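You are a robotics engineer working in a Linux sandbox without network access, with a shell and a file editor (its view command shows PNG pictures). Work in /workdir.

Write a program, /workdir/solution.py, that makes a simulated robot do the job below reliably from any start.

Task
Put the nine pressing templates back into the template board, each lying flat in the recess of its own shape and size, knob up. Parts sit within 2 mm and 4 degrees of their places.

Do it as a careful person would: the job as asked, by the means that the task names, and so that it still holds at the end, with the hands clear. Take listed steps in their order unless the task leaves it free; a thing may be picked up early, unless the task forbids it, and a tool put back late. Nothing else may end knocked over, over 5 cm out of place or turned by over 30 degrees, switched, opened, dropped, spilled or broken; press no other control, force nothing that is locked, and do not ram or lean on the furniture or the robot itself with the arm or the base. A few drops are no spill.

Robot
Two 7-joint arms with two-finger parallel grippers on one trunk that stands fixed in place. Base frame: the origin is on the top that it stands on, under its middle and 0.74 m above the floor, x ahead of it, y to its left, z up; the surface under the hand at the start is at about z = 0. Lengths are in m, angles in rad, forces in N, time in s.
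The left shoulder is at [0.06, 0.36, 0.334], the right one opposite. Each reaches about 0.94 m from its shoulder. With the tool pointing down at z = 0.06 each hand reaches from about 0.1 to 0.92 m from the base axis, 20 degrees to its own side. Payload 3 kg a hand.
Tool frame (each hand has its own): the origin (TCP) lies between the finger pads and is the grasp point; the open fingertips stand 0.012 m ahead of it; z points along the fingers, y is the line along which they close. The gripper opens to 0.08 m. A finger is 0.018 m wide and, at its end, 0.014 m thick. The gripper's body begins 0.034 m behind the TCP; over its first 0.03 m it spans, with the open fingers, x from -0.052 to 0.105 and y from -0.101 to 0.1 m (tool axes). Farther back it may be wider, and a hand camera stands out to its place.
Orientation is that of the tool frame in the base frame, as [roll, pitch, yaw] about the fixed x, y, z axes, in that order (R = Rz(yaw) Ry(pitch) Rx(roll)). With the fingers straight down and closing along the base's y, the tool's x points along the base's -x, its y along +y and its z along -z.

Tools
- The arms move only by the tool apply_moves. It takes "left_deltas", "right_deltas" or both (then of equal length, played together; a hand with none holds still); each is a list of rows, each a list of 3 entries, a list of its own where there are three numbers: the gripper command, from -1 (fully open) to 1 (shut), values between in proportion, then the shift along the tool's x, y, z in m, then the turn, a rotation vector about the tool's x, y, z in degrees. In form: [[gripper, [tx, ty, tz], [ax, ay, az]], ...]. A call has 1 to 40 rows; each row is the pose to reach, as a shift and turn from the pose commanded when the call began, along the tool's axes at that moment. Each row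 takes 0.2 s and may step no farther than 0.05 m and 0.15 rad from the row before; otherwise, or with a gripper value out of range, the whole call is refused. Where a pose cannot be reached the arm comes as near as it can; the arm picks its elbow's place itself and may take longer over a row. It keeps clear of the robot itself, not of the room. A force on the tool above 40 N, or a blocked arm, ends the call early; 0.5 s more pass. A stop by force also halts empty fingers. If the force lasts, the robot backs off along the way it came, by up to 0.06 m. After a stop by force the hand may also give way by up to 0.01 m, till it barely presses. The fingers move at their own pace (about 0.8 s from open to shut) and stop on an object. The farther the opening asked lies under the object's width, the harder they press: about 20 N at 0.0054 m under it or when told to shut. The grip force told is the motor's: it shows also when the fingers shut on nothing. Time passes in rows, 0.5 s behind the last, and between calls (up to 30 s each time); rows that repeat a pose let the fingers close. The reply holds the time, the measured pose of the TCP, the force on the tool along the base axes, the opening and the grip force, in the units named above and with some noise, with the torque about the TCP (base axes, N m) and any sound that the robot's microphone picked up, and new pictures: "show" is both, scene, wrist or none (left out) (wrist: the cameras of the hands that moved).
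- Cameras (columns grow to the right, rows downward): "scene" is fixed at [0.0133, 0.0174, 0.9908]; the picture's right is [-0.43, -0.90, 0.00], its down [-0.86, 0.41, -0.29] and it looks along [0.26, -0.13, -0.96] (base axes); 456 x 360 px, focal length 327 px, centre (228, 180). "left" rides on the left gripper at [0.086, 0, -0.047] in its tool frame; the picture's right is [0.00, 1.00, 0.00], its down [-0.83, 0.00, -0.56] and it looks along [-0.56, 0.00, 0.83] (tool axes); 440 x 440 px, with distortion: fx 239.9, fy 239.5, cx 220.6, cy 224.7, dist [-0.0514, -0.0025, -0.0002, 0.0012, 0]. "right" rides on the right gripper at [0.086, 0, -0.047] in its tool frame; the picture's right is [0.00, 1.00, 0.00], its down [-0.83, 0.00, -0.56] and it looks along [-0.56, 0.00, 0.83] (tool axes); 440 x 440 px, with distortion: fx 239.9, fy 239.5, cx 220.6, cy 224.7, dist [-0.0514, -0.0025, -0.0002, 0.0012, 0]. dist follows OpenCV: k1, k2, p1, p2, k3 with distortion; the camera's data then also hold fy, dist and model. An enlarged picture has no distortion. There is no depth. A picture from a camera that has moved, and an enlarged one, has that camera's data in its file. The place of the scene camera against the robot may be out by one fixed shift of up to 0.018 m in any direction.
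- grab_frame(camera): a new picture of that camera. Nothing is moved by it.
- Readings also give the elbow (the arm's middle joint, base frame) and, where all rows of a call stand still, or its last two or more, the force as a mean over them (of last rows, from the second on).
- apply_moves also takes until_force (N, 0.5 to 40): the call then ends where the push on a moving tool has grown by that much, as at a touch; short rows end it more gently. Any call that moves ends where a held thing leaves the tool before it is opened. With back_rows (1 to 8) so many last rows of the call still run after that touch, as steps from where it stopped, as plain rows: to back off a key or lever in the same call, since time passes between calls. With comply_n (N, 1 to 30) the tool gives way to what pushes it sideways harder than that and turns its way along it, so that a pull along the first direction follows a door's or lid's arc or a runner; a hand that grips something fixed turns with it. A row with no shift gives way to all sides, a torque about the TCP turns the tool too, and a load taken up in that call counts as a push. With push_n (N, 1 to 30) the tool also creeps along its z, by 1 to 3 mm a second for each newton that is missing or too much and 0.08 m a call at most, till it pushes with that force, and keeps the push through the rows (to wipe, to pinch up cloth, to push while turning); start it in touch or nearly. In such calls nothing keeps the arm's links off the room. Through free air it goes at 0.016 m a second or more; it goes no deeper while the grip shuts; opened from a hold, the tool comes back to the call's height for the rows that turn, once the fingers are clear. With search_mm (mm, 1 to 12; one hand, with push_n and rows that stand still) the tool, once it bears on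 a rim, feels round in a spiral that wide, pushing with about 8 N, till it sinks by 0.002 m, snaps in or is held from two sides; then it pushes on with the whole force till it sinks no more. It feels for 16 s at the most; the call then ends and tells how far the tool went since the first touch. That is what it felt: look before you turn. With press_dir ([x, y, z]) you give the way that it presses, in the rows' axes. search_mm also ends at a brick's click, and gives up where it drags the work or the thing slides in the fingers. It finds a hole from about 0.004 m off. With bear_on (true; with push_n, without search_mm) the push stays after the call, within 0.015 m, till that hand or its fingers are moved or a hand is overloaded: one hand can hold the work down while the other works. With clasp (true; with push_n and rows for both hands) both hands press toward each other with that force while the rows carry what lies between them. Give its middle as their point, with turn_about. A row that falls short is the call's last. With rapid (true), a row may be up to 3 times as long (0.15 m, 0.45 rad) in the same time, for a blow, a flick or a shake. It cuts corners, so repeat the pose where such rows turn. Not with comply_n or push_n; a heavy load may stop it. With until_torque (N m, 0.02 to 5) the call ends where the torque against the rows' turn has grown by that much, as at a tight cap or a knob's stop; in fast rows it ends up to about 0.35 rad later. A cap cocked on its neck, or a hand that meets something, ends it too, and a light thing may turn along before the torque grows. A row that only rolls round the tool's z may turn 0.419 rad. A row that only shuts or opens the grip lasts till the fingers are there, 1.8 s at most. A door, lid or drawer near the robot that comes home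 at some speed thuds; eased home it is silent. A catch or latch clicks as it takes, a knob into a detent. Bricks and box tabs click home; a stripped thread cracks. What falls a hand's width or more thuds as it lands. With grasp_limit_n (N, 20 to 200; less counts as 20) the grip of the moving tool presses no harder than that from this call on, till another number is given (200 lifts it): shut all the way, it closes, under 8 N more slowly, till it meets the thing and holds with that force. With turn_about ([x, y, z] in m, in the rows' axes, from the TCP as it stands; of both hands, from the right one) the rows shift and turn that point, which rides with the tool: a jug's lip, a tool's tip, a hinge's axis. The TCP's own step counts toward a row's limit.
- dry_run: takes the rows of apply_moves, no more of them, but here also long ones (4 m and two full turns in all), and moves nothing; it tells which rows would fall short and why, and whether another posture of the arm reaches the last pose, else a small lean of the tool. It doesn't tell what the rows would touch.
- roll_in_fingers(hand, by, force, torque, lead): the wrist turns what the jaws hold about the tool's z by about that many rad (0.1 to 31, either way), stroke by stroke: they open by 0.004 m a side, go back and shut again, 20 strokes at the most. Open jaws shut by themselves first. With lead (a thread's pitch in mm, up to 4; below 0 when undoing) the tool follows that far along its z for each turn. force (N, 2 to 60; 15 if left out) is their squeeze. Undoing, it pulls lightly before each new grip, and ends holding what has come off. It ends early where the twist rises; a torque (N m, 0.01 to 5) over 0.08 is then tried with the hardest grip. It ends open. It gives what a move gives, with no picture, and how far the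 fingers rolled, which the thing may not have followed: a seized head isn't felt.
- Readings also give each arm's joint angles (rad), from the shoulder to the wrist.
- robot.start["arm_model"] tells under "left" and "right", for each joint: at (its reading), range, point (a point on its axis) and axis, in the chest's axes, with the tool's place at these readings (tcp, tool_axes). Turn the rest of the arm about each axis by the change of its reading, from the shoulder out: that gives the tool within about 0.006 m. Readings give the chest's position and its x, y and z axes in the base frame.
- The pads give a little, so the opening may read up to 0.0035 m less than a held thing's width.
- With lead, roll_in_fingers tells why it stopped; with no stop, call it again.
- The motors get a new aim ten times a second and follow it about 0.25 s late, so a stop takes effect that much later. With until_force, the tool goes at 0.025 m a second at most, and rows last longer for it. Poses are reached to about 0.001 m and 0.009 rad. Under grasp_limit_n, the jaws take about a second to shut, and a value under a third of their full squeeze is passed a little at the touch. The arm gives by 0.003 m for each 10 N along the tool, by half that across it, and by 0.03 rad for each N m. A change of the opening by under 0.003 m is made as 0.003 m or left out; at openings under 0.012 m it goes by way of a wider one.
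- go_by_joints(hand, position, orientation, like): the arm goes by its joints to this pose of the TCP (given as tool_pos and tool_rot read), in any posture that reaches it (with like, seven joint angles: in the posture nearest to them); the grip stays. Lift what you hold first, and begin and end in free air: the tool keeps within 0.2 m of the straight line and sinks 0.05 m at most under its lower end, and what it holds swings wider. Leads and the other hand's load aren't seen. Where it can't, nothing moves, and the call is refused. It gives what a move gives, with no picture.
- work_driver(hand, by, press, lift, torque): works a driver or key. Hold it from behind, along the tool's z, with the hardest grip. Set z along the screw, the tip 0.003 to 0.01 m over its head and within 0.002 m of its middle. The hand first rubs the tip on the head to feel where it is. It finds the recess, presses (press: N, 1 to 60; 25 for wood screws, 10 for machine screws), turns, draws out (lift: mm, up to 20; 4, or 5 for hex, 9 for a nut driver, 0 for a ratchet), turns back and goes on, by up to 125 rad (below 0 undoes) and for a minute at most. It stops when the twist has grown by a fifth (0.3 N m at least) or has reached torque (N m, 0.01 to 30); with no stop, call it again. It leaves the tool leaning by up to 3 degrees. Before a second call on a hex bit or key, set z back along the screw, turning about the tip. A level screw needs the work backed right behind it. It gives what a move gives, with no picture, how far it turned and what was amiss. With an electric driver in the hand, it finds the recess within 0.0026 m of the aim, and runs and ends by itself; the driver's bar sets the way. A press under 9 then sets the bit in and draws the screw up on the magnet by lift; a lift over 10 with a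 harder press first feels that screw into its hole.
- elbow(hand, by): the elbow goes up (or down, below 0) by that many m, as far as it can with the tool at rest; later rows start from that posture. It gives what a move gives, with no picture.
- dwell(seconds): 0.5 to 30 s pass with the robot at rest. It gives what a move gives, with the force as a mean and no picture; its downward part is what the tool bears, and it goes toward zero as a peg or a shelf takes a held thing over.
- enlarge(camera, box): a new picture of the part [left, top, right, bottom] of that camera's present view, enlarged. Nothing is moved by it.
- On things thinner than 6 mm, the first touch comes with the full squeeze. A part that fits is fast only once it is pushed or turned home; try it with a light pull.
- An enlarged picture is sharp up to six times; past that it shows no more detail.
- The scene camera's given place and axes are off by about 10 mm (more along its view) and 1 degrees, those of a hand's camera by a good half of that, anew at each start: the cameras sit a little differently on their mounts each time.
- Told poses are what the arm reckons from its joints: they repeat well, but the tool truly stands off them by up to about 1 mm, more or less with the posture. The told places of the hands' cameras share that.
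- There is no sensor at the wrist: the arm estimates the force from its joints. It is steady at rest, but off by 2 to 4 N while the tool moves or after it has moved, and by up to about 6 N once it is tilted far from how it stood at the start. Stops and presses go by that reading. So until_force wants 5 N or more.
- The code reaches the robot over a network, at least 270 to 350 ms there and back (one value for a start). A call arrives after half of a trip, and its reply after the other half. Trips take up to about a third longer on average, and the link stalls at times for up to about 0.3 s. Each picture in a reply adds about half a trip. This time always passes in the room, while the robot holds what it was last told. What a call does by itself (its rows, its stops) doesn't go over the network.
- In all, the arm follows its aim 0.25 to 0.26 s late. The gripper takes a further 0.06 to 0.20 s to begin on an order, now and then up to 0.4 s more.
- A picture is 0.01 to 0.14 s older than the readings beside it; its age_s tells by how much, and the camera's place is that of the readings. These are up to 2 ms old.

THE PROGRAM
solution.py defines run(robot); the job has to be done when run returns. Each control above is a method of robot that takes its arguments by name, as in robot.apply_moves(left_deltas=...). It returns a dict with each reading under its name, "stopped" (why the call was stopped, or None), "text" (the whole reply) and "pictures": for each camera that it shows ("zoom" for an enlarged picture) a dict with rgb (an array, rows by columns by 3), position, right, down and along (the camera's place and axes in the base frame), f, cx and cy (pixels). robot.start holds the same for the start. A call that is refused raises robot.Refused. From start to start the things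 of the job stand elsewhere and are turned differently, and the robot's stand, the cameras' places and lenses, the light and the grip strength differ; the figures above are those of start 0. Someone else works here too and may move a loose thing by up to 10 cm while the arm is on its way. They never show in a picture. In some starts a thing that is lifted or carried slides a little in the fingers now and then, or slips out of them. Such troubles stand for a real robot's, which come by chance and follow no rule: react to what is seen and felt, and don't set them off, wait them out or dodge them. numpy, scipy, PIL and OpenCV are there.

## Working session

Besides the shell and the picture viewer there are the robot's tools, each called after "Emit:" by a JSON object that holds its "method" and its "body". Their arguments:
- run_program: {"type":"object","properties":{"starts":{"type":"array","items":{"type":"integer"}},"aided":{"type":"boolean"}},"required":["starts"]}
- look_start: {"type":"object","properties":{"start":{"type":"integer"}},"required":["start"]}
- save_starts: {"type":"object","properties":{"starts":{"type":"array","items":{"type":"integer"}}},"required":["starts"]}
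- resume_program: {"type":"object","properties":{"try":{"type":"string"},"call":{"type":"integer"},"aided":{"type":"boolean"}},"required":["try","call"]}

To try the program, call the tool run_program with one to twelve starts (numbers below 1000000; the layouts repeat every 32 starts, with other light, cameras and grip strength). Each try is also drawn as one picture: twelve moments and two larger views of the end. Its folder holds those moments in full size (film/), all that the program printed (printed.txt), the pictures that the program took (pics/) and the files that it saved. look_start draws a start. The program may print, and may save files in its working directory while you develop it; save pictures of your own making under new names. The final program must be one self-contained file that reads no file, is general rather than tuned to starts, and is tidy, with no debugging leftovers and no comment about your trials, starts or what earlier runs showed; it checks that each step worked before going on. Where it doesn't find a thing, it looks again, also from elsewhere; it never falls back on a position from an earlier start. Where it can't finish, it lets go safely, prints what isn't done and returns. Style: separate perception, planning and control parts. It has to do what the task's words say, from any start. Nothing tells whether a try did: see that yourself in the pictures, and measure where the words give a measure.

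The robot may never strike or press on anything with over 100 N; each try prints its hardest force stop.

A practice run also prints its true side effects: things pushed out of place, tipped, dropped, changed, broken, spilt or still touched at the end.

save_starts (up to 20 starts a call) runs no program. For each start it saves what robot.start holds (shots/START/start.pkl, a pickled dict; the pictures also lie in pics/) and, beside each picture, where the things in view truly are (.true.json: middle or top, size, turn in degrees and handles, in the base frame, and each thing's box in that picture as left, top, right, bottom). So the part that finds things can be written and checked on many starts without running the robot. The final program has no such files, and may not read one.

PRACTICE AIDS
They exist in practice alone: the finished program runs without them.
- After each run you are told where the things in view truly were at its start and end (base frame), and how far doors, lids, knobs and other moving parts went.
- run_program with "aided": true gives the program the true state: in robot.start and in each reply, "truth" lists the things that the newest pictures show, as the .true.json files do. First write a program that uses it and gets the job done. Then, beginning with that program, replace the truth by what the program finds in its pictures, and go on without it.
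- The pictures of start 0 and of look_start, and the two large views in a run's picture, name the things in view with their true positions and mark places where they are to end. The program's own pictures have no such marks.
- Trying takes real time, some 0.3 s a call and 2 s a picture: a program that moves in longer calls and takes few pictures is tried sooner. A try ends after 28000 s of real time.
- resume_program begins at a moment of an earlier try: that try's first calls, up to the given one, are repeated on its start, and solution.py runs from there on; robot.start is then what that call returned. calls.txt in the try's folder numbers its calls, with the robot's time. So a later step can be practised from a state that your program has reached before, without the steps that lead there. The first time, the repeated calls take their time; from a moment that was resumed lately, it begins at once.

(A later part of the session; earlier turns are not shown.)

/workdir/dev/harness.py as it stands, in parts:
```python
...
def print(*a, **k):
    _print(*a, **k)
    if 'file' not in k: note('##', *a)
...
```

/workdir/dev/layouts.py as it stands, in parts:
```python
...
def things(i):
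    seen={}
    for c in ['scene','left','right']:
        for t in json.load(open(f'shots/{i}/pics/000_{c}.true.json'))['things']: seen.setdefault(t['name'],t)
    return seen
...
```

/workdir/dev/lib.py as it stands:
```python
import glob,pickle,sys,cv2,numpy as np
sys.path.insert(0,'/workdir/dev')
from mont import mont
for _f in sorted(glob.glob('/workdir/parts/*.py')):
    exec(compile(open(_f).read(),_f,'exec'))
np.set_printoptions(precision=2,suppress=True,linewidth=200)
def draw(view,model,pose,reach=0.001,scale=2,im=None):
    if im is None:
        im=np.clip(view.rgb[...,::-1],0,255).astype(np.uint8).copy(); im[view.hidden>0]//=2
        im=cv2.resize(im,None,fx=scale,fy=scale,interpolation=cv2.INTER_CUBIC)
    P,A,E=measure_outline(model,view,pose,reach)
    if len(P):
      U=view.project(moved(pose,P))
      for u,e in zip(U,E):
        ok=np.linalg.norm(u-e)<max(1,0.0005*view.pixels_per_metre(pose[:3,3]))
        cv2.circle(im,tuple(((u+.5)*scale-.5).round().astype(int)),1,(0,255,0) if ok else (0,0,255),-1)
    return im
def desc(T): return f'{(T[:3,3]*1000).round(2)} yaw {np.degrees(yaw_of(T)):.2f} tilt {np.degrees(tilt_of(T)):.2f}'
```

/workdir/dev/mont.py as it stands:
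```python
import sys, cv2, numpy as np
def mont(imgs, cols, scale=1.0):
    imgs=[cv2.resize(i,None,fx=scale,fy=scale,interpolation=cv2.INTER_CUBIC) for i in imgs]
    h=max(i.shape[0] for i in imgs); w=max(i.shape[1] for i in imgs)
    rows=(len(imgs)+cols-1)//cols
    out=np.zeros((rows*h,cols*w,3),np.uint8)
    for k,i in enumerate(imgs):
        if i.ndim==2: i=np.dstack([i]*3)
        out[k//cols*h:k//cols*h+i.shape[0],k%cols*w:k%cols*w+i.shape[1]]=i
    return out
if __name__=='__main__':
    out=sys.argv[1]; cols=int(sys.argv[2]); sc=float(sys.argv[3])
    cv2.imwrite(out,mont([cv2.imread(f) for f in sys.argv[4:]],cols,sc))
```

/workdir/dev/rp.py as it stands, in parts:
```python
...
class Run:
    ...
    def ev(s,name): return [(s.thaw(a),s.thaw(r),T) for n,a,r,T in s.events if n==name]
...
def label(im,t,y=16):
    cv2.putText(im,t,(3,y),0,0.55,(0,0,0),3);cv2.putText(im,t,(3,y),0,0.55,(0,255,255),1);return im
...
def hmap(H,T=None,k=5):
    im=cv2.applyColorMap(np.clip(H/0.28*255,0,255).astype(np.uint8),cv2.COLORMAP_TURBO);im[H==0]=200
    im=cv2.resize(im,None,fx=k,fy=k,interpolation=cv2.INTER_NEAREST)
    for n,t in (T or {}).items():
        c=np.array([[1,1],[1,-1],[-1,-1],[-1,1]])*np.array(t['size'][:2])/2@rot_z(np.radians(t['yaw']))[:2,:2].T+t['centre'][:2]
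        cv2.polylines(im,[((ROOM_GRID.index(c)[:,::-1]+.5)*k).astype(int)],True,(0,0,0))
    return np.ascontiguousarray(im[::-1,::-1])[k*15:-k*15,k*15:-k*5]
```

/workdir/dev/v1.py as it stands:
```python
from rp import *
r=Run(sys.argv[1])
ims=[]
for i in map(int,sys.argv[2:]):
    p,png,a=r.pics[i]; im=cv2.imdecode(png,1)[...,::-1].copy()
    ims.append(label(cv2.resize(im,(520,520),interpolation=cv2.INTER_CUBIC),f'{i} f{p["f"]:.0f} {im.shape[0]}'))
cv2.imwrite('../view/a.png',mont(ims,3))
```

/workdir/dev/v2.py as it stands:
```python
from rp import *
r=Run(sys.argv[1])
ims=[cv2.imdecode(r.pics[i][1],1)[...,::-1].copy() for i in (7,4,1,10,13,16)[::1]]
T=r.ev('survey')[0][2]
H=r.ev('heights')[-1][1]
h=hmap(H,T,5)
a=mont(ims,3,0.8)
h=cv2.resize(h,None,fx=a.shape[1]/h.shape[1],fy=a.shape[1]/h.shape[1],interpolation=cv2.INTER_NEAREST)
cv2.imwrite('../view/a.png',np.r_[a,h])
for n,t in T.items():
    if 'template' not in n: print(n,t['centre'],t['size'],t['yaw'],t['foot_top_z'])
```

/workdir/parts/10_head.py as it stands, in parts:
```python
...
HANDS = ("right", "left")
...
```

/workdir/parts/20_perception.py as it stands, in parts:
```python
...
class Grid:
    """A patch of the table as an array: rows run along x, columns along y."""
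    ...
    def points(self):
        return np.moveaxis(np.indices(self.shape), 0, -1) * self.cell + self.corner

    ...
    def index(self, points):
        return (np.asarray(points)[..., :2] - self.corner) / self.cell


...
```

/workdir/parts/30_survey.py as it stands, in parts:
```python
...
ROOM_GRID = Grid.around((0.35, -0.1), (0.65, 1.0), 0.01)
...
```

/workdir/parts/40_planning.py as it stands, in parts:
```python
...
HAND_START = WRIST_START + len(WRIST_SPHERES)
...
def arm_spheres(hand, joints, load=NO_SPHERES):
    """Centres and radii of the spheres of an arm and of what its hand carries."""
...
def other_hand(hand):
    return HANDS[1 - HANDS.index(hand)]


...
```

View /workdir/runs/017_start12/film.png

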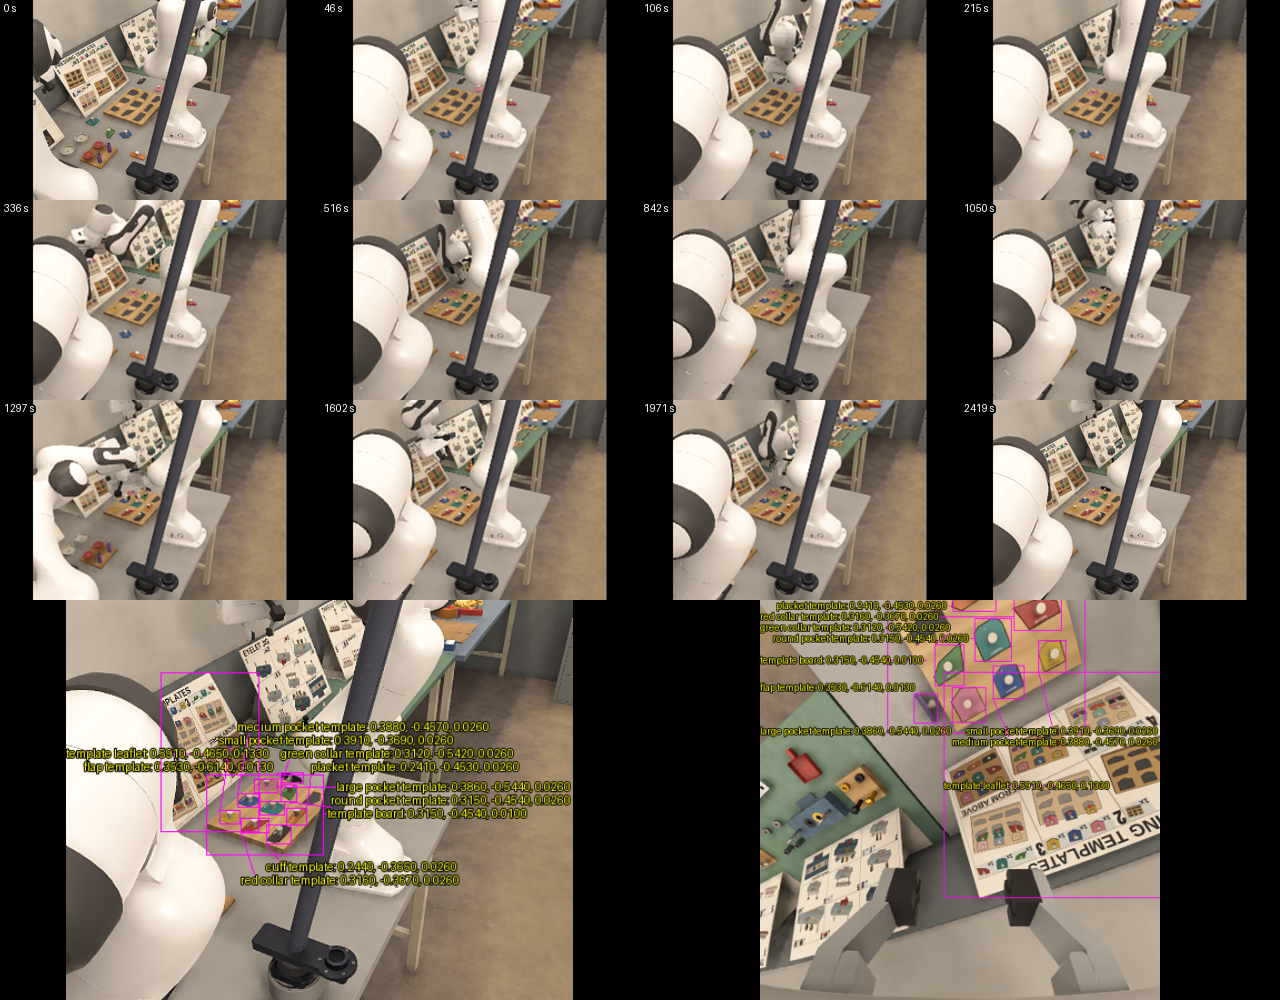

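```bash
cd /workdir; grep -vE 'sight_board|fit_seated' runs/017_start12/notes.txt | awk -F'[[s]' '$2>=630 && $2<=1330' | cut -c1-200 | grep -v REFUSED | head -120
```

```text
[630s c343 p64] search cuff [ 245.3 -365.8   21.4] y-91.4 t0.2 (4.0s)
[630s c343 p64] refit_template cuff sup 0.94 n122 [ 245.4 -366.2   22.1] y-91.0 t5.3 TRUE [ 244. -365.   26.] y-92.0 t0 (0.1s)
[630s c343 p64] ## cuff: no way to take it was found
[637s c344 p64] plan cuff 5.4 left lean 0.20 spot None (2.7s)
[646s c348 p65] refit_template cuff None (0.1s)
[649s c350 p66] search cuff None (4.2s)
[649s c350 p66] ## cuff: it isn't seen where it was
[659s c353 p67] search cuff None (2.1s)
[666s c356 p68] search cuff [ 240.  -363.6    1.6] y88.7 t0.2 (1.5s)
[666s c356 p68] plan cuff inf None lean 0.00 spot None (0.1s)
[671s c359 p69] refit_template cuff sup 0.66 n86 [ 243.5 -363.9   21.6] y88.5 t0.0 TRUE [ 244. -365.   26.] y-92.0 t0 (0.1s)
[674s c361 p70] search cuff [ 245.  -365.8   21.5] y-91.3 t0.2 (3.0s)
[674s c361 p70] refit_template cuff sup 0.95 n124 [ 245.  -366.2   22.3] y-90.8 t5.1 TRUE [ 244. -365.   26.] y-92.0 t0 (0.0s)
[674s c361 p70] ## cuff: no way to take it was found
[679s c362 p70] plan cuff 5.9 left lean 0.20 spot None (2.3s)
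[689s c366 p71] refit_template cuff None (0.1s)
[691s c368 p72] search cuff None (4.3s)
[691s c368 p72] ## cuff: it isn't seen where it was
[704s c372 p73] search cuff None (2.3s)
[710s c375 p74] search cuff [ 239.7 -363.6    1.5] y88.6 t0.2 (2.4s)
[710s c375 p74] plan cuff inf None lean 0.00 spot None (0.1s)
[717s c378 p75] refit_template cuff sup 0.58 n76 [ 243.9 -360.9   21.4] y88.5 t0.0 TRUE [ 244. -365.   26.] y-92.0 t0 (0.1s)
[719s c380 p76] search cuff [ 245.3 -365.7   21.4] y-91.3 t0.2 (4.4s)
[719s c380 p76] refit_template cuff sup 0.90 n117 [ 245.2 -365.5   22. ] y-91.4 t0.0 TRUE [ 244. -365.   26.] y-92.0 t0 (0.0s)
[719s c380 p76] ## cuff: no way to take it was found
[726s c381 p76] plan cuff 4.2 left lean 0.20 spot None (2.5s)
[736s c385 p77] refit_template cuff None (0.1s)
[738s c387 p78] search cuff None (3.9s)
[738s c387 p78] ## cuff: it isn't seen where it was
[738s c387 p78] plan placket 5.3 right lean 0.25 spot None (4.7s)
[752s c389 p78] stopped go_by_joints stopped (left hand): the force on the tool passed its limit at 45 N (the reading
[752s c389 p78] ## placket: the move was stopped: stopped (left hand): the force on the tool passed its limit at 45 N (the readings are from after the stop); the commanded pose is now the measured one
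[752s c389 p78] plan placket 5.3 right lean 0.25 spot None (4.3s)
[769s c395 p79] refit_template placket sup 1.00 n114 [ 128.4 -141.8    0.8] y1.5 t0.0 TRUE [ 129. -141.   12.] y2.0 t0 (0.1s)
[784s c405 p80] fit_grip placket sup 1.00 n57 change [ 0.3 -0.3  0.5] [-0.   0.   0.2] w0.0145 (0.0s)
[792s c408 p80] posture off [-0.64 -0.   -0.06  2.37 -2.74 -0.53 -2.98] [ 0.51  0.   -0.5  -0.   -0.01 -0.    0.01]
[795s c411 p81] fit_grip placket sup 1.00 n53 change [-1.  -0.2  0.1] [-0.6  4.9 -0.2] w0.0145 (0.2s)
[805s c417 p81] stopped apply_moves stopped in row 8 (right hand): the force on the tool changed by as much as was a
[805s c417 p81] lower height 0.8 off [-0.5  0.3  0.8] [ 0.1  0.1 -0.2] F[-0.2, -0.9, 3.5] q[-0.59  0.34 -0.26  2.77 -2.33 -0.26 -3.36] (14.7s)
[810s c421 p82] is_seated placket True sup 1.00 n111 [-0.2  0.2 -0.2] [-0.  -0.  -0.3] tilt 0.4 TRUE [ 241. -453.   26.] y-92.0 t0 (0.1s)
[810s c421 p82] ## placket: in its recess
[810s c421 p82] plan flap 9.1 right lean 1.00 spot [ 354.7 -655.     0. ] y30.0 t0.0 (2.5s)
[822s c426 p83] refit_template flap sup 1.00 n106 [ 131.7 -463.6    0.7] y63.9 t0.0 TRUE [ 133. -464.   12.] y64.0 t0 (0.1s)
[848s c439 p83] stopped apply_moves stopped in row 13 (right hand): the force on the tool changed by as much as was 
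[848s c439 p83] lower height 0.6 off [ 0.1 -0.6  0.6] [-0.4 -0.1  0.2] F[0.5, 1.1, 4.9] q[-1.07  0.63  0.    2.14  0.73  1.25  0.28] (15.4s)
[853s c441 p83] plan flap 1.9 right lean 0.25 spot None (1.8s)
[861s c445 p84] refit_template flap sup 1.00 n114 [ 355.  -655.1    1.3] y30.1 t0.0 TRUE [ 356. -656.   12.] y30.0 t0 (0.0s)
[874s c453 p84] stopped apply_moves stopped in row 7 (right hand): the held thing left the tool; the commanded pose 
[875s c455 p85] ## flap: the fingers are empty
[875s c455 p85] ## flap: it has left the fingers
[883s c460 p86] search flap None (1.0s)
[888s c463 p87] search flap None (0.9s)
[893s c466 p88] search flap None (0.0s)
[898s c469 p89] search flap None (0.6s)
[903s c472 p90] search flap None (0.0s)
[907s c475 p91] search flap None (1.7s)
[913s c478 p92] search flap None (1.7s)
[920s c481 p93] search flap None (1.7s)
[926s c484 p94] search flap None (1.3s)
[933s c487 p95] search flap None (0.9s)
[933s c487 p95] plan_route right refused 0 stops None from [-0.92 -0.44 -0.59  2.68 -0.23  1.06 -0.27] to [ 1.57 -0.24  0.86  2.71  0.06  1.89 -0.27] (4.9s)
[933s c487 p95] ## on the way to a viewpoint: no route was found
[933s c487 p95] plan_route right refused 0 stops None from [-0.92 -0.44 -0.59  2.68 -0.23  1.06 -0.27] to [ 2.21 -0.16  0.2   2.71  0.01  1.89 -0.15] (5.2s)
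[933s c487 p95] ## on the way to a viewpoint: no route was found
[951s c491 p96] search flap [ 350.7 -621.4   16.6] y-3.0 t0.1 (0.1s)
[951s c491 p96] plan flap 1.9 right lean 0.25 spot None (1.9s)
[958s c494 p97] refit_template flap None (0.1s)
[960s c496 p98] search flap None (1.9s)
[960s c496 p98] ## flap: it isn't seen where it was
[965s c497 p98] posture off [-0.32  0.04 -0.12  2.33 -0.43  1.24 -0.55] [ 0.23  0.   -0.23  0.    0.01 -0.01 -0.  ]
[967s c499 p99] search flap None (1.3s)
[972s c502 p100] search flap None (0.7s)
[977s c505 p101] search flap None (0.0s)
[982s c508 p102] search flap None (0.6s)
[986s c511 p103] search flap None (0.0s)
[991s c514 p104] search flap None (1.4s)
[997s c517 p105] search flap None (1.3s)
[1003s c520 p106] search flap None (1.1s)
[1008s c523 p107] search flap None (0.9s)
[1014s c526 p108] search flap None (0.8s)
[1014s c526 p108] plan_route right refused 0 stops None from [-0.92 -0.44 -0.59  2.68 -0.23  1.06 -0.27] to [ 1.35 -0.86  1.37  2.72  0.25  1.96 -1.12] (3.3s)
[1014s c526 p108] ## on the way to a viewpoint: no route was found
[1023s c529 p109] search flap None (0.0s)
[1028s c532 p110] search flap [ 349.1 -616.6   17. ] y-15.8 t0.3 (0.1s)
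[1028s c532 p110] plan flap 1.9 right lean 0.25 spot None (1.2s)
[1035s c535 p111] refit_template flap None (0.0s)
[1037s c537 p112] search flap None (1.5s)
[1037s c537 p112] ## flap: it isn't seen where it was
[1043s c540 p113] search flap None (1.2s)
[1049s c543 p114] search flap None (0.7s)
[1054s c546 p115] search flap None (0.0s)
[1059s c549 p116] search flap None (0.5s)
[1064s c552 p117] search flap None (0.0s)
[1069s c555 p118] search flap None (1.6s)
[1076s c558 p119] search flap None (1.3s)
[1082s c561 p120] search flap None (1.2s)
[1088s c564 p121] search flap None (1.2s)
[1094s c567 p122] search flap None (1.1s)
[1099s c570 p123] search flap None (0.0s)
[1105s c573 p124] search flap [ 347.6 -617.5   17.3] y-22.7 t0.1 (0.1s)
[1105s c573 p124] plan flap 1.8 right lean 0.25 spot None (1.7s)
[1112s c576 p125] refit_template flap None (0.0s)
[1114s c578 p126] search flap None (2.0s)
[1114s c578 p126] ## flap: it isn't seen where it was
[1121s c581 p127] search flap None (1.3s)
[1127s c584 p128] search flap None (0.6s)
[1132s c587 p129] search flap None (0.0s)
[1137s c590 p130] search flap None (0.8s)
[1142s c593 p131] search flap None (0.0s)
[1146s c596 p132] search flap None (0.0s)
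[1151s c599 p133] search flap None (1.2s)
[1157s c602 p134] search flap None (1.3s)
[1162s c605 p135] search flap None (0.6s)
[1168s c608 p136] search flap None (1.1s)
[1173s c611 p137] search flap None (0.0s)
[1178s c614 p138] search flap None (0.1s)
[1183s c617 p139] search flap None (0.7s)
[1183s c617 p139] ## flap: it wasn't found
[1191s c621 p140] search_moved_board [ 315.  -454.8   18.7] y-91.7 t0.3 (0.5s)
[1196s c624 p141] search_moved_board [ 315.2 -454.9   18.6] y-91.7 t0.4 (0.5s)
```

```bash
cd /workdir/dev; cat > e23.py <<'E'
from rp import *
r=Run(sys.argv[1]);cur=r.start
for i,(n,k,rep) in enumerate(r.log):
    if isinstance(rep,dict) and rep.get('stopped') and 'limit' in rep['stopped']:
        h=k.get('hand') or ('left' if 'left_deltas' in k else 'right')
        print(i,n,h,rep['stopped'][:90]);print('   from',np.array(cur[h+'_joint angles']),np.array(cur[h+'_tool_pos']),'\n   to  ',np.array(k.get('like',0)),np.array(k.get('position',0)),'\n   at  ',np.array(rep[h+'_joint angles']),np.array(rep[h+'_tool_pos']),np.array(rep[h+'_tool_rot']),rep[h+'_force'],'other',np.array(rep[other_hand(h)+'_joint angles']))
    if isinstance(rep,dict) and 'left_tool_pos' in rep: cur=rep
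E
python3 e23.py 17_12; python3 v2.py 17_12
```

```text
388 go_by_joints left stopped (left hand): the force on the tool passed its limit at 45 N (the readings are from
   from [ 0.53  0.88  0.92  1.37 -0.74  1.03 -1.02] [ 0.36 -0.34  0.24] 
   to   [ 0.08  0.16  0.39  1.85 -0.42  1.21 -0.47] [0.62 0.15 0.35] 
   at   [ 0.09  0.14  0.41  1.88 -0.45  1.18 -0.45] [0.61 0.14 0.35] [ 2.86 -0.21  2.04] [2.2, 0.1, 0.1] other [-0.48 -0.57 -0.05  2.33 -0.03  1.38  0.03]
687 go_by_joints left stopped (left hand): the force on the tool passed its limit at 67 N (the readings are from
   from [ 1.2   0.91 -0.16  0.97  0.73  1.02  1.86] [ 0.37 -0.42  0.27] 
   to   [ 0.5   0.16 -0.22  1.65  0.29  1.21  1.01] [0.66 0.13 0.44] 
   at   [ 0.74  0.32 -0.18  1.55  0.38  1.08  1.2 ] [ 0.62 -0.06  0.4 ] [-2.86 -0.22 -2.4 ] [-0.4, 1.1, -0.2] other [-0.35 -0.57 -0.16  2.33 -0.09  1.38  0.08]
688 go_by_joints left stopped (left hand): the force on the tool passed its limit at 40 N (the readings are from
   from [ 0.74  0.32 -0.18  1.55  0.38  1.08  1.2 ] [ 0.62 -0.06  0.4 ] 
   to   [ 0.27 -0.14 -0.23  1.94  0.11  1.23  0.68] [0.6  0.32 0.45] 
   at   [ 0.72  0.3  -0.19  1.56  0.37  1.1   1.18] [ 0.62 -0.04  0.4 ] [-2.88 -0.21 -2.4 ] [-0.6, 0.7, -0.6] other [-0.35 -0.57 -0.16  2.33 -0.08  1.38  0.08]
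1027 go_by_joints left stopped (left hand): the force on the tool passed its limit at 88 N (the readings are from
   from [ 0.01 -0.03  0.19  1.96 -0.27  1.32 -0.38] [0.59 0.3  0.39] 
   to   [ 0.33  0.52  0.57  1.57 -0.45  1.26 -0.85] [ 0.55 -0.09  0.27] 
   at   [ 0.14  0.15  0.31  1.84 -0.32  1.28 -0.56] [0.6  0.16 0.35] [ 3.   -0.24  2.04] [-1.9, -1.9, -0.3] other [-0.36 -0.58 -0.15  2.34 -0.08  1.38  0.09]
1028 go_by_joints left stopped (left hand): the force on the tool passed its limit at 40 N (the readings are from
   from [ 0.14  0.15  0.31  1.84 -0.32  1.28 -0.56] [0.6  0.16 0.35] 
   to   [ 0.42  0.59  0.6   1.51 -0.45  1.25 -0.95] [ 0.5  -0.15  0.26] 
   at   [ 0.16  0.18  0.33  1.82 -0.32  1.27 -0.59] [0.6  0.13 0.34] [ 3.01 -0.24  1.96] [1.4, -0.3, 0.0] other [-0.36 -0.58 -0.15  2.34 -0.08  1.38  0.08]
1080 go_by_joints left stopped (left hand): the force on the tool passed its limit at 60 N (the readings are from
   from [ 1.2   0.91 -0.16  0.97  0.72  1.02  1.86] [ 0.37 -0.42  0.27] 
   to   [ 0.5   0.15 -0.22  1.65  0.28  1.21  1.01] [0.66 0.13 0.44] 
   at   [ 0.73  0.36 -0.17  1.5   0.4   1.11  1.21] [ 0.62 -0.07  0.4 ] [-2.88 -0.24 -2.4 ] [1.4, -0.2, 0.0] other [-0.36 -0.58 -0.15  2.34 -0.08  1.38  0.08]
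1081 go_by_joints left stopped (left hand): the force on the tool passed its limit at 40 N (the readings are from
   from [ 0.73  0.36 -0.17  1.5   0.4   1.11  1.21] [ 0.62 -0.07  0.4 ] 
   to   [ 0.27 -0.12 -0.23  1.91  0.12  1.25  0.68] [0.6  0.32 0.46] 
   at   [ 0.72  0.33 -0.18  1.53  0.38  1.12  1.18] [ 0.62 -0.06  0.4 ] [-2.88 -0.23 -2.41] [0.5, 0.2, -0.6] other [-0.36 -0.58 -0.15  2.34 -0.08  1.38  0.08]
cone stand leaflet [0.586, 0.11, 0.133] [0.42, 0.193, 0.265] -90.0 [0.0, 0.265]
cone cup [0.412, -0.123, 0.007] [0.058, 0.055, 0.013] -90.0 [0.0, 0.013]
felt pad [0.303, -0.109, 0.021] [0.044, 0.042, 0.006] -90.0 [0.018, 0.024]
cone stand base [0.354, 0.11, 0.024] [0.17, 0.1, 0.048] -90.0 [0.0, 0.048]
pad peg board [0.277, -0.075, 0.013] [0.12, 0.11, 0.025] -90.0 [0.0, 0.025]
cone holder [0.245, -0.109, 0.031] [0.018, 0.017, 0.045] -90.0 [0.008, 0.053]
brass punch [0.448, -0.85, 0.038] [0.02, 0.02, 0.066] -90.0 [0.005, 0.071]
black die [0.396, -0.85, 0.024] [0.022, 0.021, 0.021] -90.0 [0.013, 0.034]
black punch [0.448, -0.9, 0.038] [0.02, 0.02, 0.066] -90.0 [0.005, 0.071]
brass die [0.396, -0.9, 0.024] [0.022, 0.021, 0.021] -90.0 [0.013, 0.034]
punch block [0.422, -0.875, 0.012] [0.088, 0.092, 0.024] -90.0 [0.0, 0.024]
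slug pan [0.295, -0.964, 0.007] [0.058, 0.087, 0.015] -96.0 [0.0, 0.015]
```

View /workdir/view/a.png

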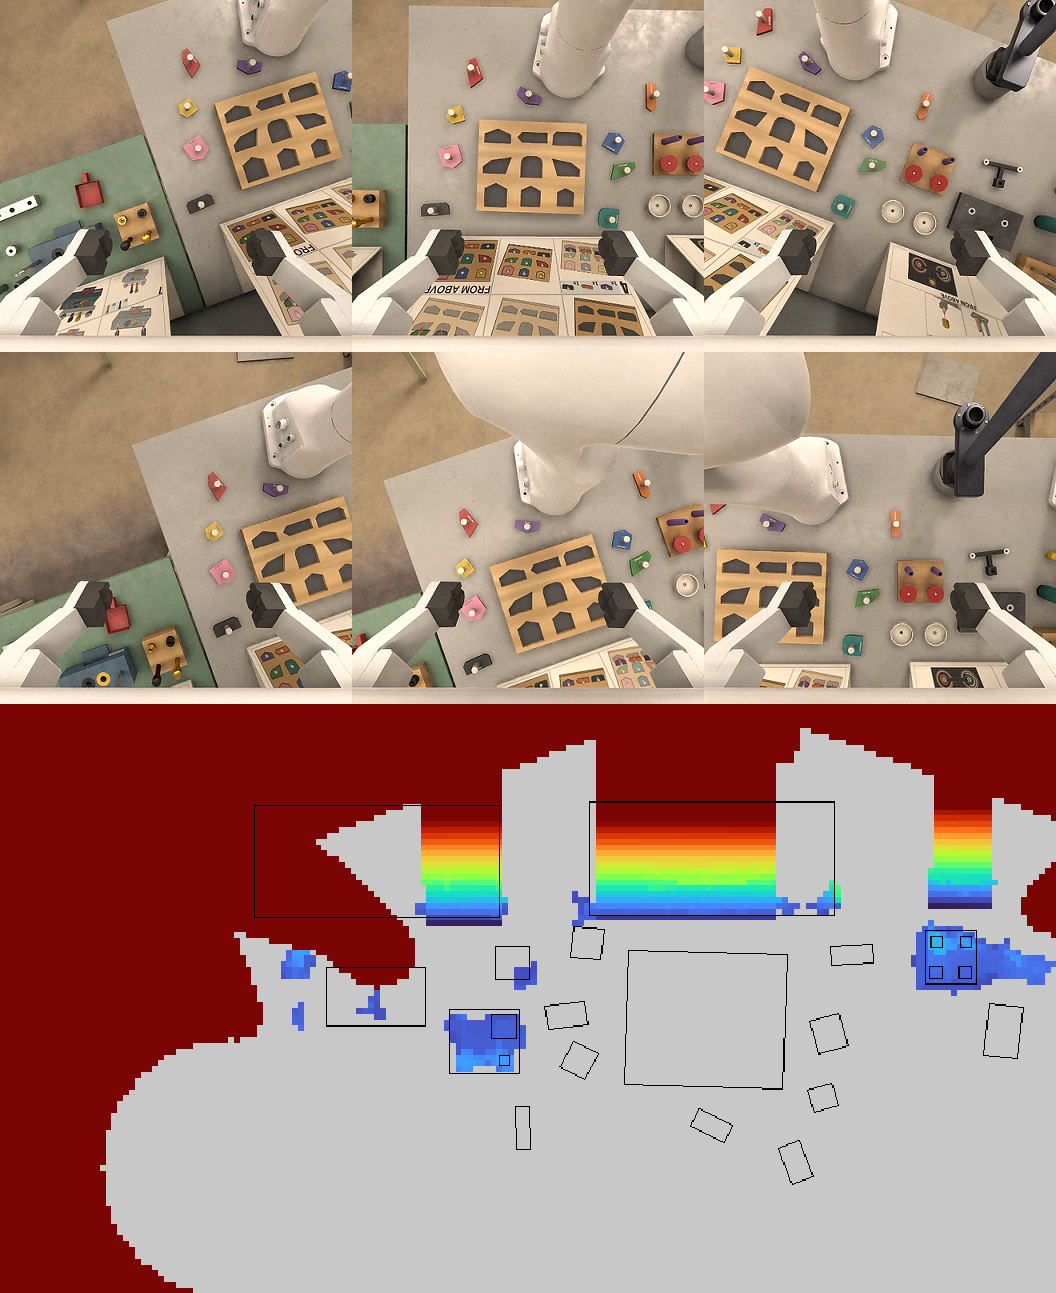

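```bash
cd /workdir/dev; cat v2.py; ls ../view
```

```text
from rp import *
r=Run(sys.argv[1])
ims=[cv2.imdecode(r.pics[i][1],1)[...,::-1].copy() for i in (7,4,1,10,13,16)[::1]]
T=r.ev('survey')[0][2]
H=r.ev('heights')[-1][1]
h=hmap(H,T,5)
a=mont(ims,3,0.8)
h=cv2.resize(h,None,fx=a.shape[1]/h.shape[1],fy=a.shape[1]/h.shape[1],interpolation=cv2.INTER_NEAREST)
cv2.imwrite('../view/a.png',np.r_[a,h])
for n,t in T.items():
    if 'template' not in n: print(n,t['centre'],t['size'],t['yaw'],t['foot_top_z'])
a.png
b.png
tpl.png
```

```bash
cd /workdir/dev; cat > e24.py <<'E'
from rp import *
from layouts import things
r=Run('17_12')
for i in (388,687,688,1027,1028,1080,1081):
    rep=r.log[i][2];q=np.array(rep['left_joint angles']);c,rad=arm_spheres('left',q);k=(c[:,0]+rad).argmax()
    print(i,'max x',round((c[k,0]+rad[k]),3),c[k],k-HAND_START)
for i in range(32):
    T=things(i);s=pickle.load(open(f'../shots/{i}/start.pkl','rb'))
    mx={h:(lambda c,r:(c[:,0]+r).max())(*arm_spheres(h,np.array(s[h+'_joint angles']))) for h in HANDS}
    print(i,'board',np.array(T['template board']['centre'][:2]),'leaflet',[np.array(t['centre'][:2]) for n,t in T.items() if n=='template leaflet'],'max tpl x',max(t['centre'][0] for n,t in T.items() if n.endswith(' template')),[(np.array(s[h+'_tool_pos']),round(mx[h],2)) for h in HANDS])
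E
python3 e24.py | sed 's/array//g; s/np.float64//g'; python3 v1.py 17_12 85 86 97 98 111 112 56 60 65
```

```text
388 max x 0.698 [0.68 0.15 0.42] 18
687 max x 0.699 [ 0.67 -0.08  0.48] 8
688 max x 0.7 [ 0.67 -0.07  0.48] 8
1027 max x 0.699 [0.68 0.18 0.41] 18
1028 max x 0.699 [0.68 0.15 0.4 ] 18
1080 max x 0.7 [ 0.67 -0.1   0.48] 8
1081 max x 0.7 [ 0.67 -0.08  0.48] 8Traceback (most recent call last):
  File "/workdir/dev/e24.py", line 8, in <module>
    T=things(i);s=pickle.load(open(f'../shots/{i}/start.pkl','rb'))
  File "/workdir/dev/layouts.py", line 8, in things
    for t in json.load(open(f'shots/{i}/pics/000_{c}.true.json'))['things']: seen.setdefault(t['name'],t)
                       ~~~~^^^^^^^^^^^^^^^^^^^^^^^^^^^^^^^^^^^^^
FileNotFoundError: [Errno 2] No such file or directory: 'shots/0/pics/000_scene.true.json'
```

View /workdir/view/a.png

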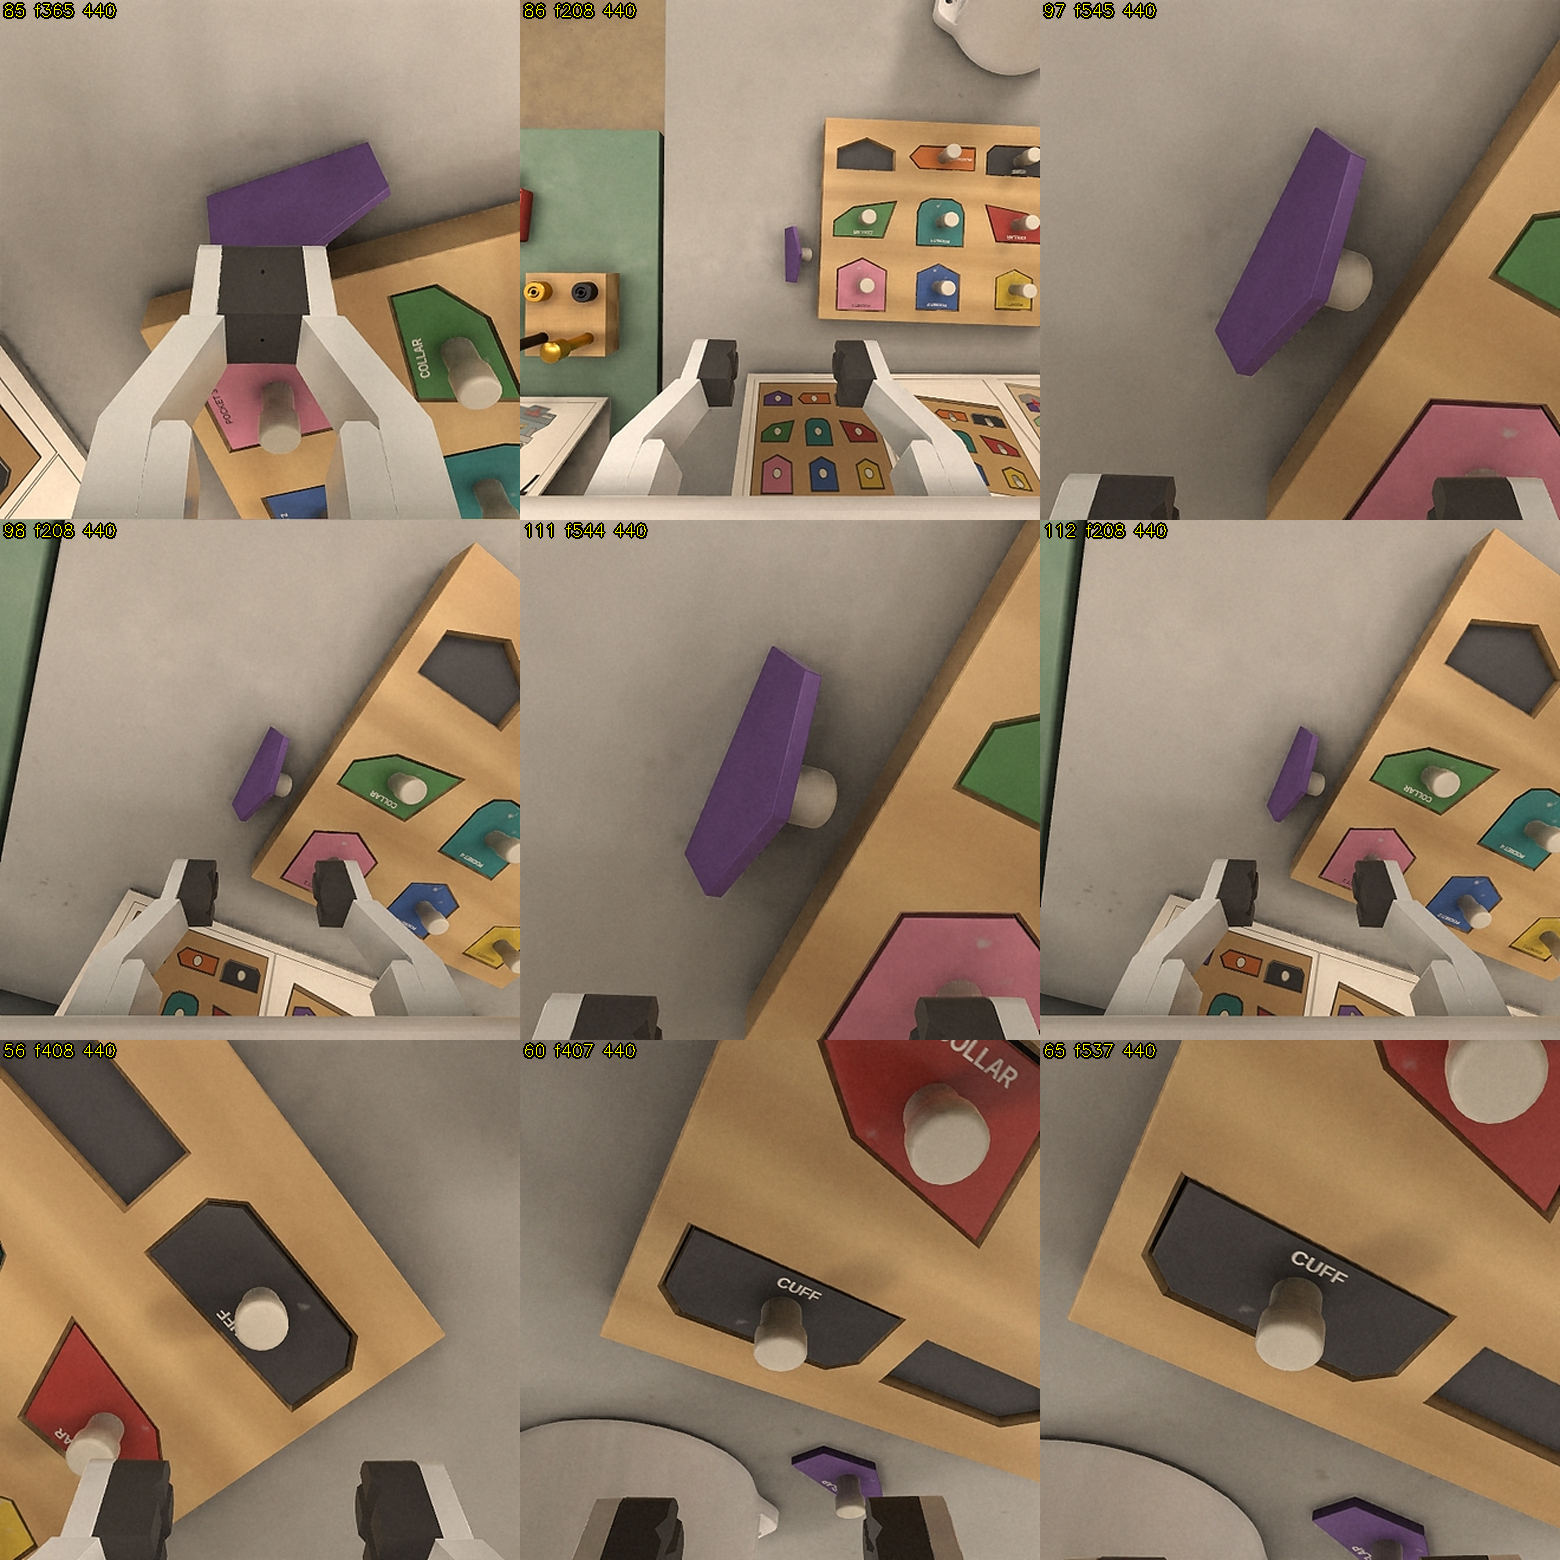

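```bash
cd /workdir; cat > dev/e24.py <<'E'
from rp import *
from layouts import things
for i in range(32):
    T=things(i);s=pickle.load(open(f'shots/{i}/start.pkl','rb'))
    mx={h:(lambda c,r:(c[:,0]+r).max())(*arm_spheres(h,np.array(s[h+'_joint angles']))) for h in HANDS}
    print(i,'board',np.array(T['template board']['centre'][:2]),'leaf',*[np.array(t['centre'][:2]) for n,t in T.items() if n=='template leaflet'],'tplx',max(t['centre'][0] for n,t in T.items() if n.endswith(' template')),*[f"{np.array(s[h+'_tool_pos'])} {mx[h]:.2f}" for h in HANDS])
E
python3 dev/e24.py; for r in 13 20; do grep -B4 -A6 -E 'left the tool|stayed' runs/017_start$r/notes.txt | grep -vE 'sight_board|plan |in its' | cut -c1-170; done
```

```text
0 board [ 0.4  -0.12] leaf [ 0.64 -0.16] tplx 0.556 [ 0.52 -0.42  0.25] 0.58 [0.62 0.1  0.35] 0.67
1 board [ 0.41 -0.11] leaf [ 0.64 -0.12] tplx 0.469 [ 0.4  -0.35  0.31] 0.46 [0.58 0.06 0.31] 0.64
2 board [ 0.4 -0.1] leaf [ 0.64 -0.12] tplx 0.502 [ 0.43 -0.41  0.35] 0.48 [ 0.65 -0.03  0.24] 0.70
3 board [ 0.41 -0.2 ] leaf [ 0.64 -0.17] tplx 0.568 [ 0.38 -0.47  0.34] 0.44 [ 0.51 -0.09  0.35] 0.56
4 board [ 0.36 -0.13] leaf tplx 0.477 [ 0.42 -0.35  0.3 ] 0.48 [0.58 0.1  0.29] 0.63
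5 board [ 0.35 -0.1 ] leaf [ 0.59 -0.13] tplx 0.514 [ 0.48 -0.42  0.28] 0.54 [0.61 0.1  0.28] 0.66
6 board [ 0.4  -0.42] leaf [ 0.64 -0.41] tplx 0.555 [ 0.07 -0.78  0.35] 0.17 [ 0.55 -0.11  0.24] 0.60
7 board [ 0.41 -0.08] leaf [ 0.64 -0.1 ] tplx 0.476 [ 0.49 -0.37  0.29] 0.55 [0.63 0.09 0.24] 0.68
8 board [ 0.4  -0.32] leaf [ 0.64 -0.31] tplx 0.472 [ 0.38 -0.49  0.24] 0.43 [ 0.56 -0.06  0.27] 0.61
9 board [ 0.41 -0.07] leaf [ 0.64 -0.12] tplx 0.554 [ 0.45 -0.33  0.31] 0.50 [0.62 0.17 0.28] 0.67
10 board [ 0.4 -0.1] leaf [ 0.64 -0.11] tplx 0.483 [ 0.44 -0.46  0.24] 0.49 [ 0.56 -0.01  0.29] 0.62
11 board [ 0.4  -0.12] leaf [ 0.64 -0.09] tplx 0.563 [ 0.51 -0.44  0.28] 0.56 [ 0.48 -0.03  0.27] 0.54
12 board [ 0.32 -0.45] leaf tplx 0.446 [ 0.07 -0.78  0.27] 0.17 [ 0.48 -0.01  0.28] 0.54
13 board [ 0.38 -0.1 ] leaf [ 0.64 -0.12] tplx 0.413 [ 0.52 -0.43  0.32] 0.57 [0.55 0.09 0.32] 0.61
14 board [ 0.4  -0.17] leaf [ 0.64 -0.17] tplx 0.492 [ 0.4  -0.4   0.34] 0.46 [ 0.54 -0.01  0.25] 0.60
15 board [ 0.41 -0.14] leaf [ 0.64 -0.12] tplx 0.476 [ 0.48 -0.51  0.33] 0.53 [0.64 0.01 0.3 ] 0.69
16 board [ 0.38 -0.1 ] leaf [ 0.63 -0.12] tplx 0.485 [ 0.58 -0.35  0.28] 0.63 [0.66 0.14 0.27] 0.72
17 board [ 0.39 -0.14] leaf [ 0.64 -0.12] tplx 0.49 [ 0.48 -0.47  0.3 ] 0.53 [0.61 0.03 0.33] 0.67
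18 board [ 0.4  -0.16] leaf [ 0.64 -0.12] tplx 0.439 [ 0.46 -0.38  0.29] 0.52 [0.53 0.   0.28] 0.58
19 board [ 0.39 -0.13] leaf [ 0.63 -0.12] tplx 0.502 [ 0.58 -0.33  0.29] 0.64 [0.55 0.12 0.25] 0.61
20 board [ 0.4  -0.12] leaf [ 0.64 -0.1 ] tplx 0.543 [ 0.54 -0.39  0.34] 0.59 [0.65 0.12 0.34] 0.70
21 board [ 0.41 -0.11] leaf [ 0.64 -0.12] tplx 0.499 [ 0.44 -0.3   0.24] 0.49 [0.66 0.03 0.29] 0.71
22 board [ 0.4  -0.13] leaf [ 0.64 -0.12] tplx 0.573 [ 0.51 -0.43  0.32] 0.56 [0.53 0.08 0.3 ] 0.58
23 board [ 0.39 -0.24] leaf [ 0.64 -0.23] tplx 0.498 [ 0.34 -0.46  0.29] 0.39 [ 0.6  -0.03  0.28] 0.66
24 board [ 0.4  -0.14] leaf [ 0.64 -0.12] tplx 0.491 [ 0.42 -0.52  0.34] 0.47 [ 0.56 -0.06  0.28] 0.61
25 board [ 0.4  -0.09] leaf [ 0.64 -0.12] tplx 0.548 [ 0.41 -0.47  0.29] 0.46 [0.63 0.02 0.26] 0.68
26 board [ 0.4  -0.23] leaf tplx 0.573 [ 0.45 -0.47  0.27] 0.50 [0.59 0.08 0.29] 0.64
27 board [ 0.36 -0.14] leaf [ 0.6  -0.15] tplx 0.457 [ 0.4  -0.33  0.3 ] 0.45 [0.49 0.01 0.33] 0.54
28 board [ 0.41 -0.13] leaf [ 0.64 -0.12] tplx 0.427 [ 0.58 -0.27  0.34] 0.64 [0.52 0.18 0.27] 0.57
29 board [ 0.39 -0.28] leaf [ 0.63 -0.28] tplx 0.518 [ 0.07 -0.78  0.26] 0.17 [ 0.56 -0.06  0.31] 0.61
30 board [ 0.4  -0.17] leaf [ 0.64 -0.17] tplx 0.441 [ 0.41 -0.37  0.32] 0.46 [ 0.56 -0.05  0.34] 0.61
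31 board [ 0.4  -0.12] leaf [ 0.64 -0.12] tplx 0.491 [ 0.45 -0.43  0.35] 0.50 [0.48 0.03 0.24] 0.54
[361s c210 p46] refit_template small pocket sup 0.98 n84 [ 336.  -380.3    1.2] y10.9 t0.0 TRUE [ 336. -380.   12.] y11.0 t0 (0.0s)
[374s c219 p47] fit_grip small pocket sup 1.00 n41 change [-1.1 -0.4  0.2] [-0.1  0.2 -0.4] w0.0144 (0.0s)
[377s c220 p47] stopped go_by_joints stopped (left hand): the held thing left the tool; the commanded pose is now the
[377s c220 p47] posture off [ 0.66  0.59  0.34  1.77 -0.25  0.82 -0.57] [ 0.25  0.42  0.06 -0.63 -0.14  0.23 -1.82]
[377s c220 p47] ## small pocket: the move was stopped: stopped (left hand): the held thing left the tool; the commanded pose is now the measured one
[377s c220 p47] ## small pocket: it has left the fingers
[382s c224 p48] search small pocket [ 343.8 -367.2   -0.4] y93.0 t0.0 (0.7s)
[390s c227 p49] refit_template small pocket sup 0.99 n85 [ 345.1 -368.1    1.1] y93.3 t0.0 TRUE [ 345. -368.   12.] y93.0 t0 (0.1s)
[404s c237 p50] fit_grip small pocket sup 1.00 n40 change [-0.7  0.  -0.8] [ 0.2  0.3 -0.1] w0.0144 (0.0s)
[411s c241 p51] fit_grip small pocket sup 1.00 n42 change [ 0.3 -0.3 -0.2] [-0.1 -0.  -0.2] w0.0144 (0.0s)
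--
[513s c307 p60] is_seated flap True sup 1.00 n101 [ 0.5 -0.3  0.5] [ 0.   0.1 -0. ] tilt 0.4 TRUE [ 292. -175.   26.] y-97.0 t0 (0.1s)
[529s c313 p61] refit_template large pocket sup 1.00 n134 [  56.9 -222.9    0.6] y-33.2 t0.0 TRUE [  57. -223.   12.] y-33.0 t0 (0.1s)
[539s c318 p61] stopped apply_moves stopped in row 11 (right hand): the held thing left the tool; the commanded pose
[554s c326 p61] ## large pocket: the fingers are empty
[554s c326 p61] ## large pocket: it has left the fingers
[562s c331 p62] search large pocket [  93.4 -174.9    0.5] y-49.4 t0.4 (0.2s)
[577s c337 p63] refit_template large pocket sup 0.99 n116 [  94.7 -173.4    0.8] y-49.8 t0.0 TRUE [  94. -174.   12.] y-49.0 t0 (0.0s)
[591s c347 p64] fit_grip large pocket sup 1.00 n86 change [-0.2  0.3  0.1] [ 0.2 -0.1  0.3] w0.0144 (0.0s)
[234s c136 p32] fit_grip small pocket sup 0.97 n39 change [-0.7 -0.   0.3] [-0.2  0.2 -0.6] w0.0144 (0.0s)
[243s c142 p32] stopped apply_moves stopped in row 6 (right hand): the force on the tool changed by as much as was a
[243s c142 p32] lower height 4.4 off [-0.  -0.2  4.4] [-0.1 -0.2 -0.1] F[0.3, 1.4, 0.4] q[ 0.5   0.49  0.15  2.29 -0.2   0.37  1.13] (13.0s)
[243s c142 p32] ## small pocket: it stayed 4.4 mm above its seat
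[248s c146 p33] fit_grip small pocket sup 0.97 n38 change [-0.3  0.2  0.4] [ 1.8 -0.6  3.4] w0.0144 (0.2s)
[257s c152 p33] stopped apply_moves stopped in row 8 (right hand): the force on the tool changed by as much as was a
[257s c152 p33] lower height 0.9 off [-0.3  0.3  0.9] [-0.1 -0.   0.3] F[0.3, 0.0, 1.7] q[ 0.48  0.5   0.16  2.27 -0.14  0.39  1.12] (14.2s)
[263s c156 p34] is_seated small pocket True sup 0.98 n88 [-0.3  0.8  0.4] [0.1 0.  0.1] tilt 0.6 TRUE [471. -32.  26.] y-88.0 t0 (0.0s)
--
[364s c222 p45] fit_grip placket sup 1.00 n56 change [-0.4  0.   0.3] [0.2 0.  0.1] w0.0141 (0.0s)
[370s c226 p45] stopped apply_moves stopped in row 5 (right hand): the force on the tool changed by as much as was a
[370s c226 p45] lower height 5.9 off [0.  1.1 5.9] [ 0.1  0.  -0.1] F[-0.1, 1.5, 2.1] q[ 0.46  0.24  0.17  2.81 -0.35  0.1   1.66] (8.5s)
[370s c226 p45] ## placket: it stayed 5.9 mm above its seat
[374s c228 p45] posture off [ 0.84 -0.01 -0.12  2.86  0.01  0.3   1.4 ] [-0.53 -0.    0.54 -0.    0.03  0.   -0.02]
[375s c230 p46] fit_grip placket sup 1.00 n55 change [-0.3 -0.   0.6] [ 0.1  0.1 -0.1] w0.0144 (0.0s)
[382s c234 p46] stopped apply_moves stopped in row 7 (right hand): the force on the tool changed by as much as was a
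[382s c234 p46] lower height 1.7 off [-0.3 -0.1  1.7] [ 0.1 -0.  -0.1] F[-0.6, 1.2, 0.9] q[ 0.46  0.26  0.15  2.81 -0.4   0.09  1.71] (9.2s)
--
[586s c353 p66] fit_grip cuff sup 1.00 n89 change [-0.6  0.6 -5.3] [0.3 0.1 0.2] w0.0144 (0.0s)
[592s c357 p66] stopped apply_moves stopped in row 5 (right hand): the force on the tool changed by as much as was a
[592s c357 p66] lower height 5.5 off [-0.1 -0.6  5.5] [-0.1 -0.1 -0.1] F[-2.5, 1.1, 0.9] q[ 0.65  0.3   0.18  2.64 -0.23  0.21  0.85] (8.9s)
[592s c357 p66] ## cuff: it stayed 5.5 mm above its seat
[597s c361 p67] fit_grip cuff sup 0.98 n87 change [0.4 0.3 0.6] [ 0.2 -0.  -0.1] w0.0144 (0.0s)
[606s c367 p67] stopped apply_moves stopped in row 4 (right hand): the force on the tool changed by as much as was a
[606s c367 p67] lower height 6.4 off [ 0.3 -0.6  6.4] [-0.1  0.1  0.1] F[-0.4, 1.2, 0.9] q[ 0.64  0.3   0.19  2.64 -0.22  0.21  0.83] (11.1s)
[611s c371 p68] is_seated cuff True sup 0.93 n107 [-0.5 -0.8  0.2] [0.1 0.  0.1] tilt 0.2 TRUE [322. -37.  26.] y-88.0 t0 (0.1s)
```

```bash
cd /workdir/dev; cat > v4.py <<'E'
from rp import *
ims=[]
for n in sys.argv[1:]:
    r=Run(n);(loose,board,bare,grid,mounts,greys),_,T=r.ev('survey')[0];H=r.ev('heights')[-1][1]
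    h=hmap(H,T,4)
    P=Grid(ROOM_GRID.corner-0.00375,0.0025,tuple(4*np.array(ROOM_GRID.shape))).points()
    B=ndimage.map_coordinates(bare.astype(float),np.moveaxis(grid.index(P),-1,0),order=0)[::-1,::-1][60:-60,60:-20]
    h[B>0]=(h[B>0]*0.5+(0,120,0)).astype(np.uint8)
    ims.append(label(h,n))
cv2.imwrite('../view/b.png',mont(ims,2))
E
python3 v4.py 17_12 17_13 17_20 17_6 15_0 15_24
```

```text
(no output)
```

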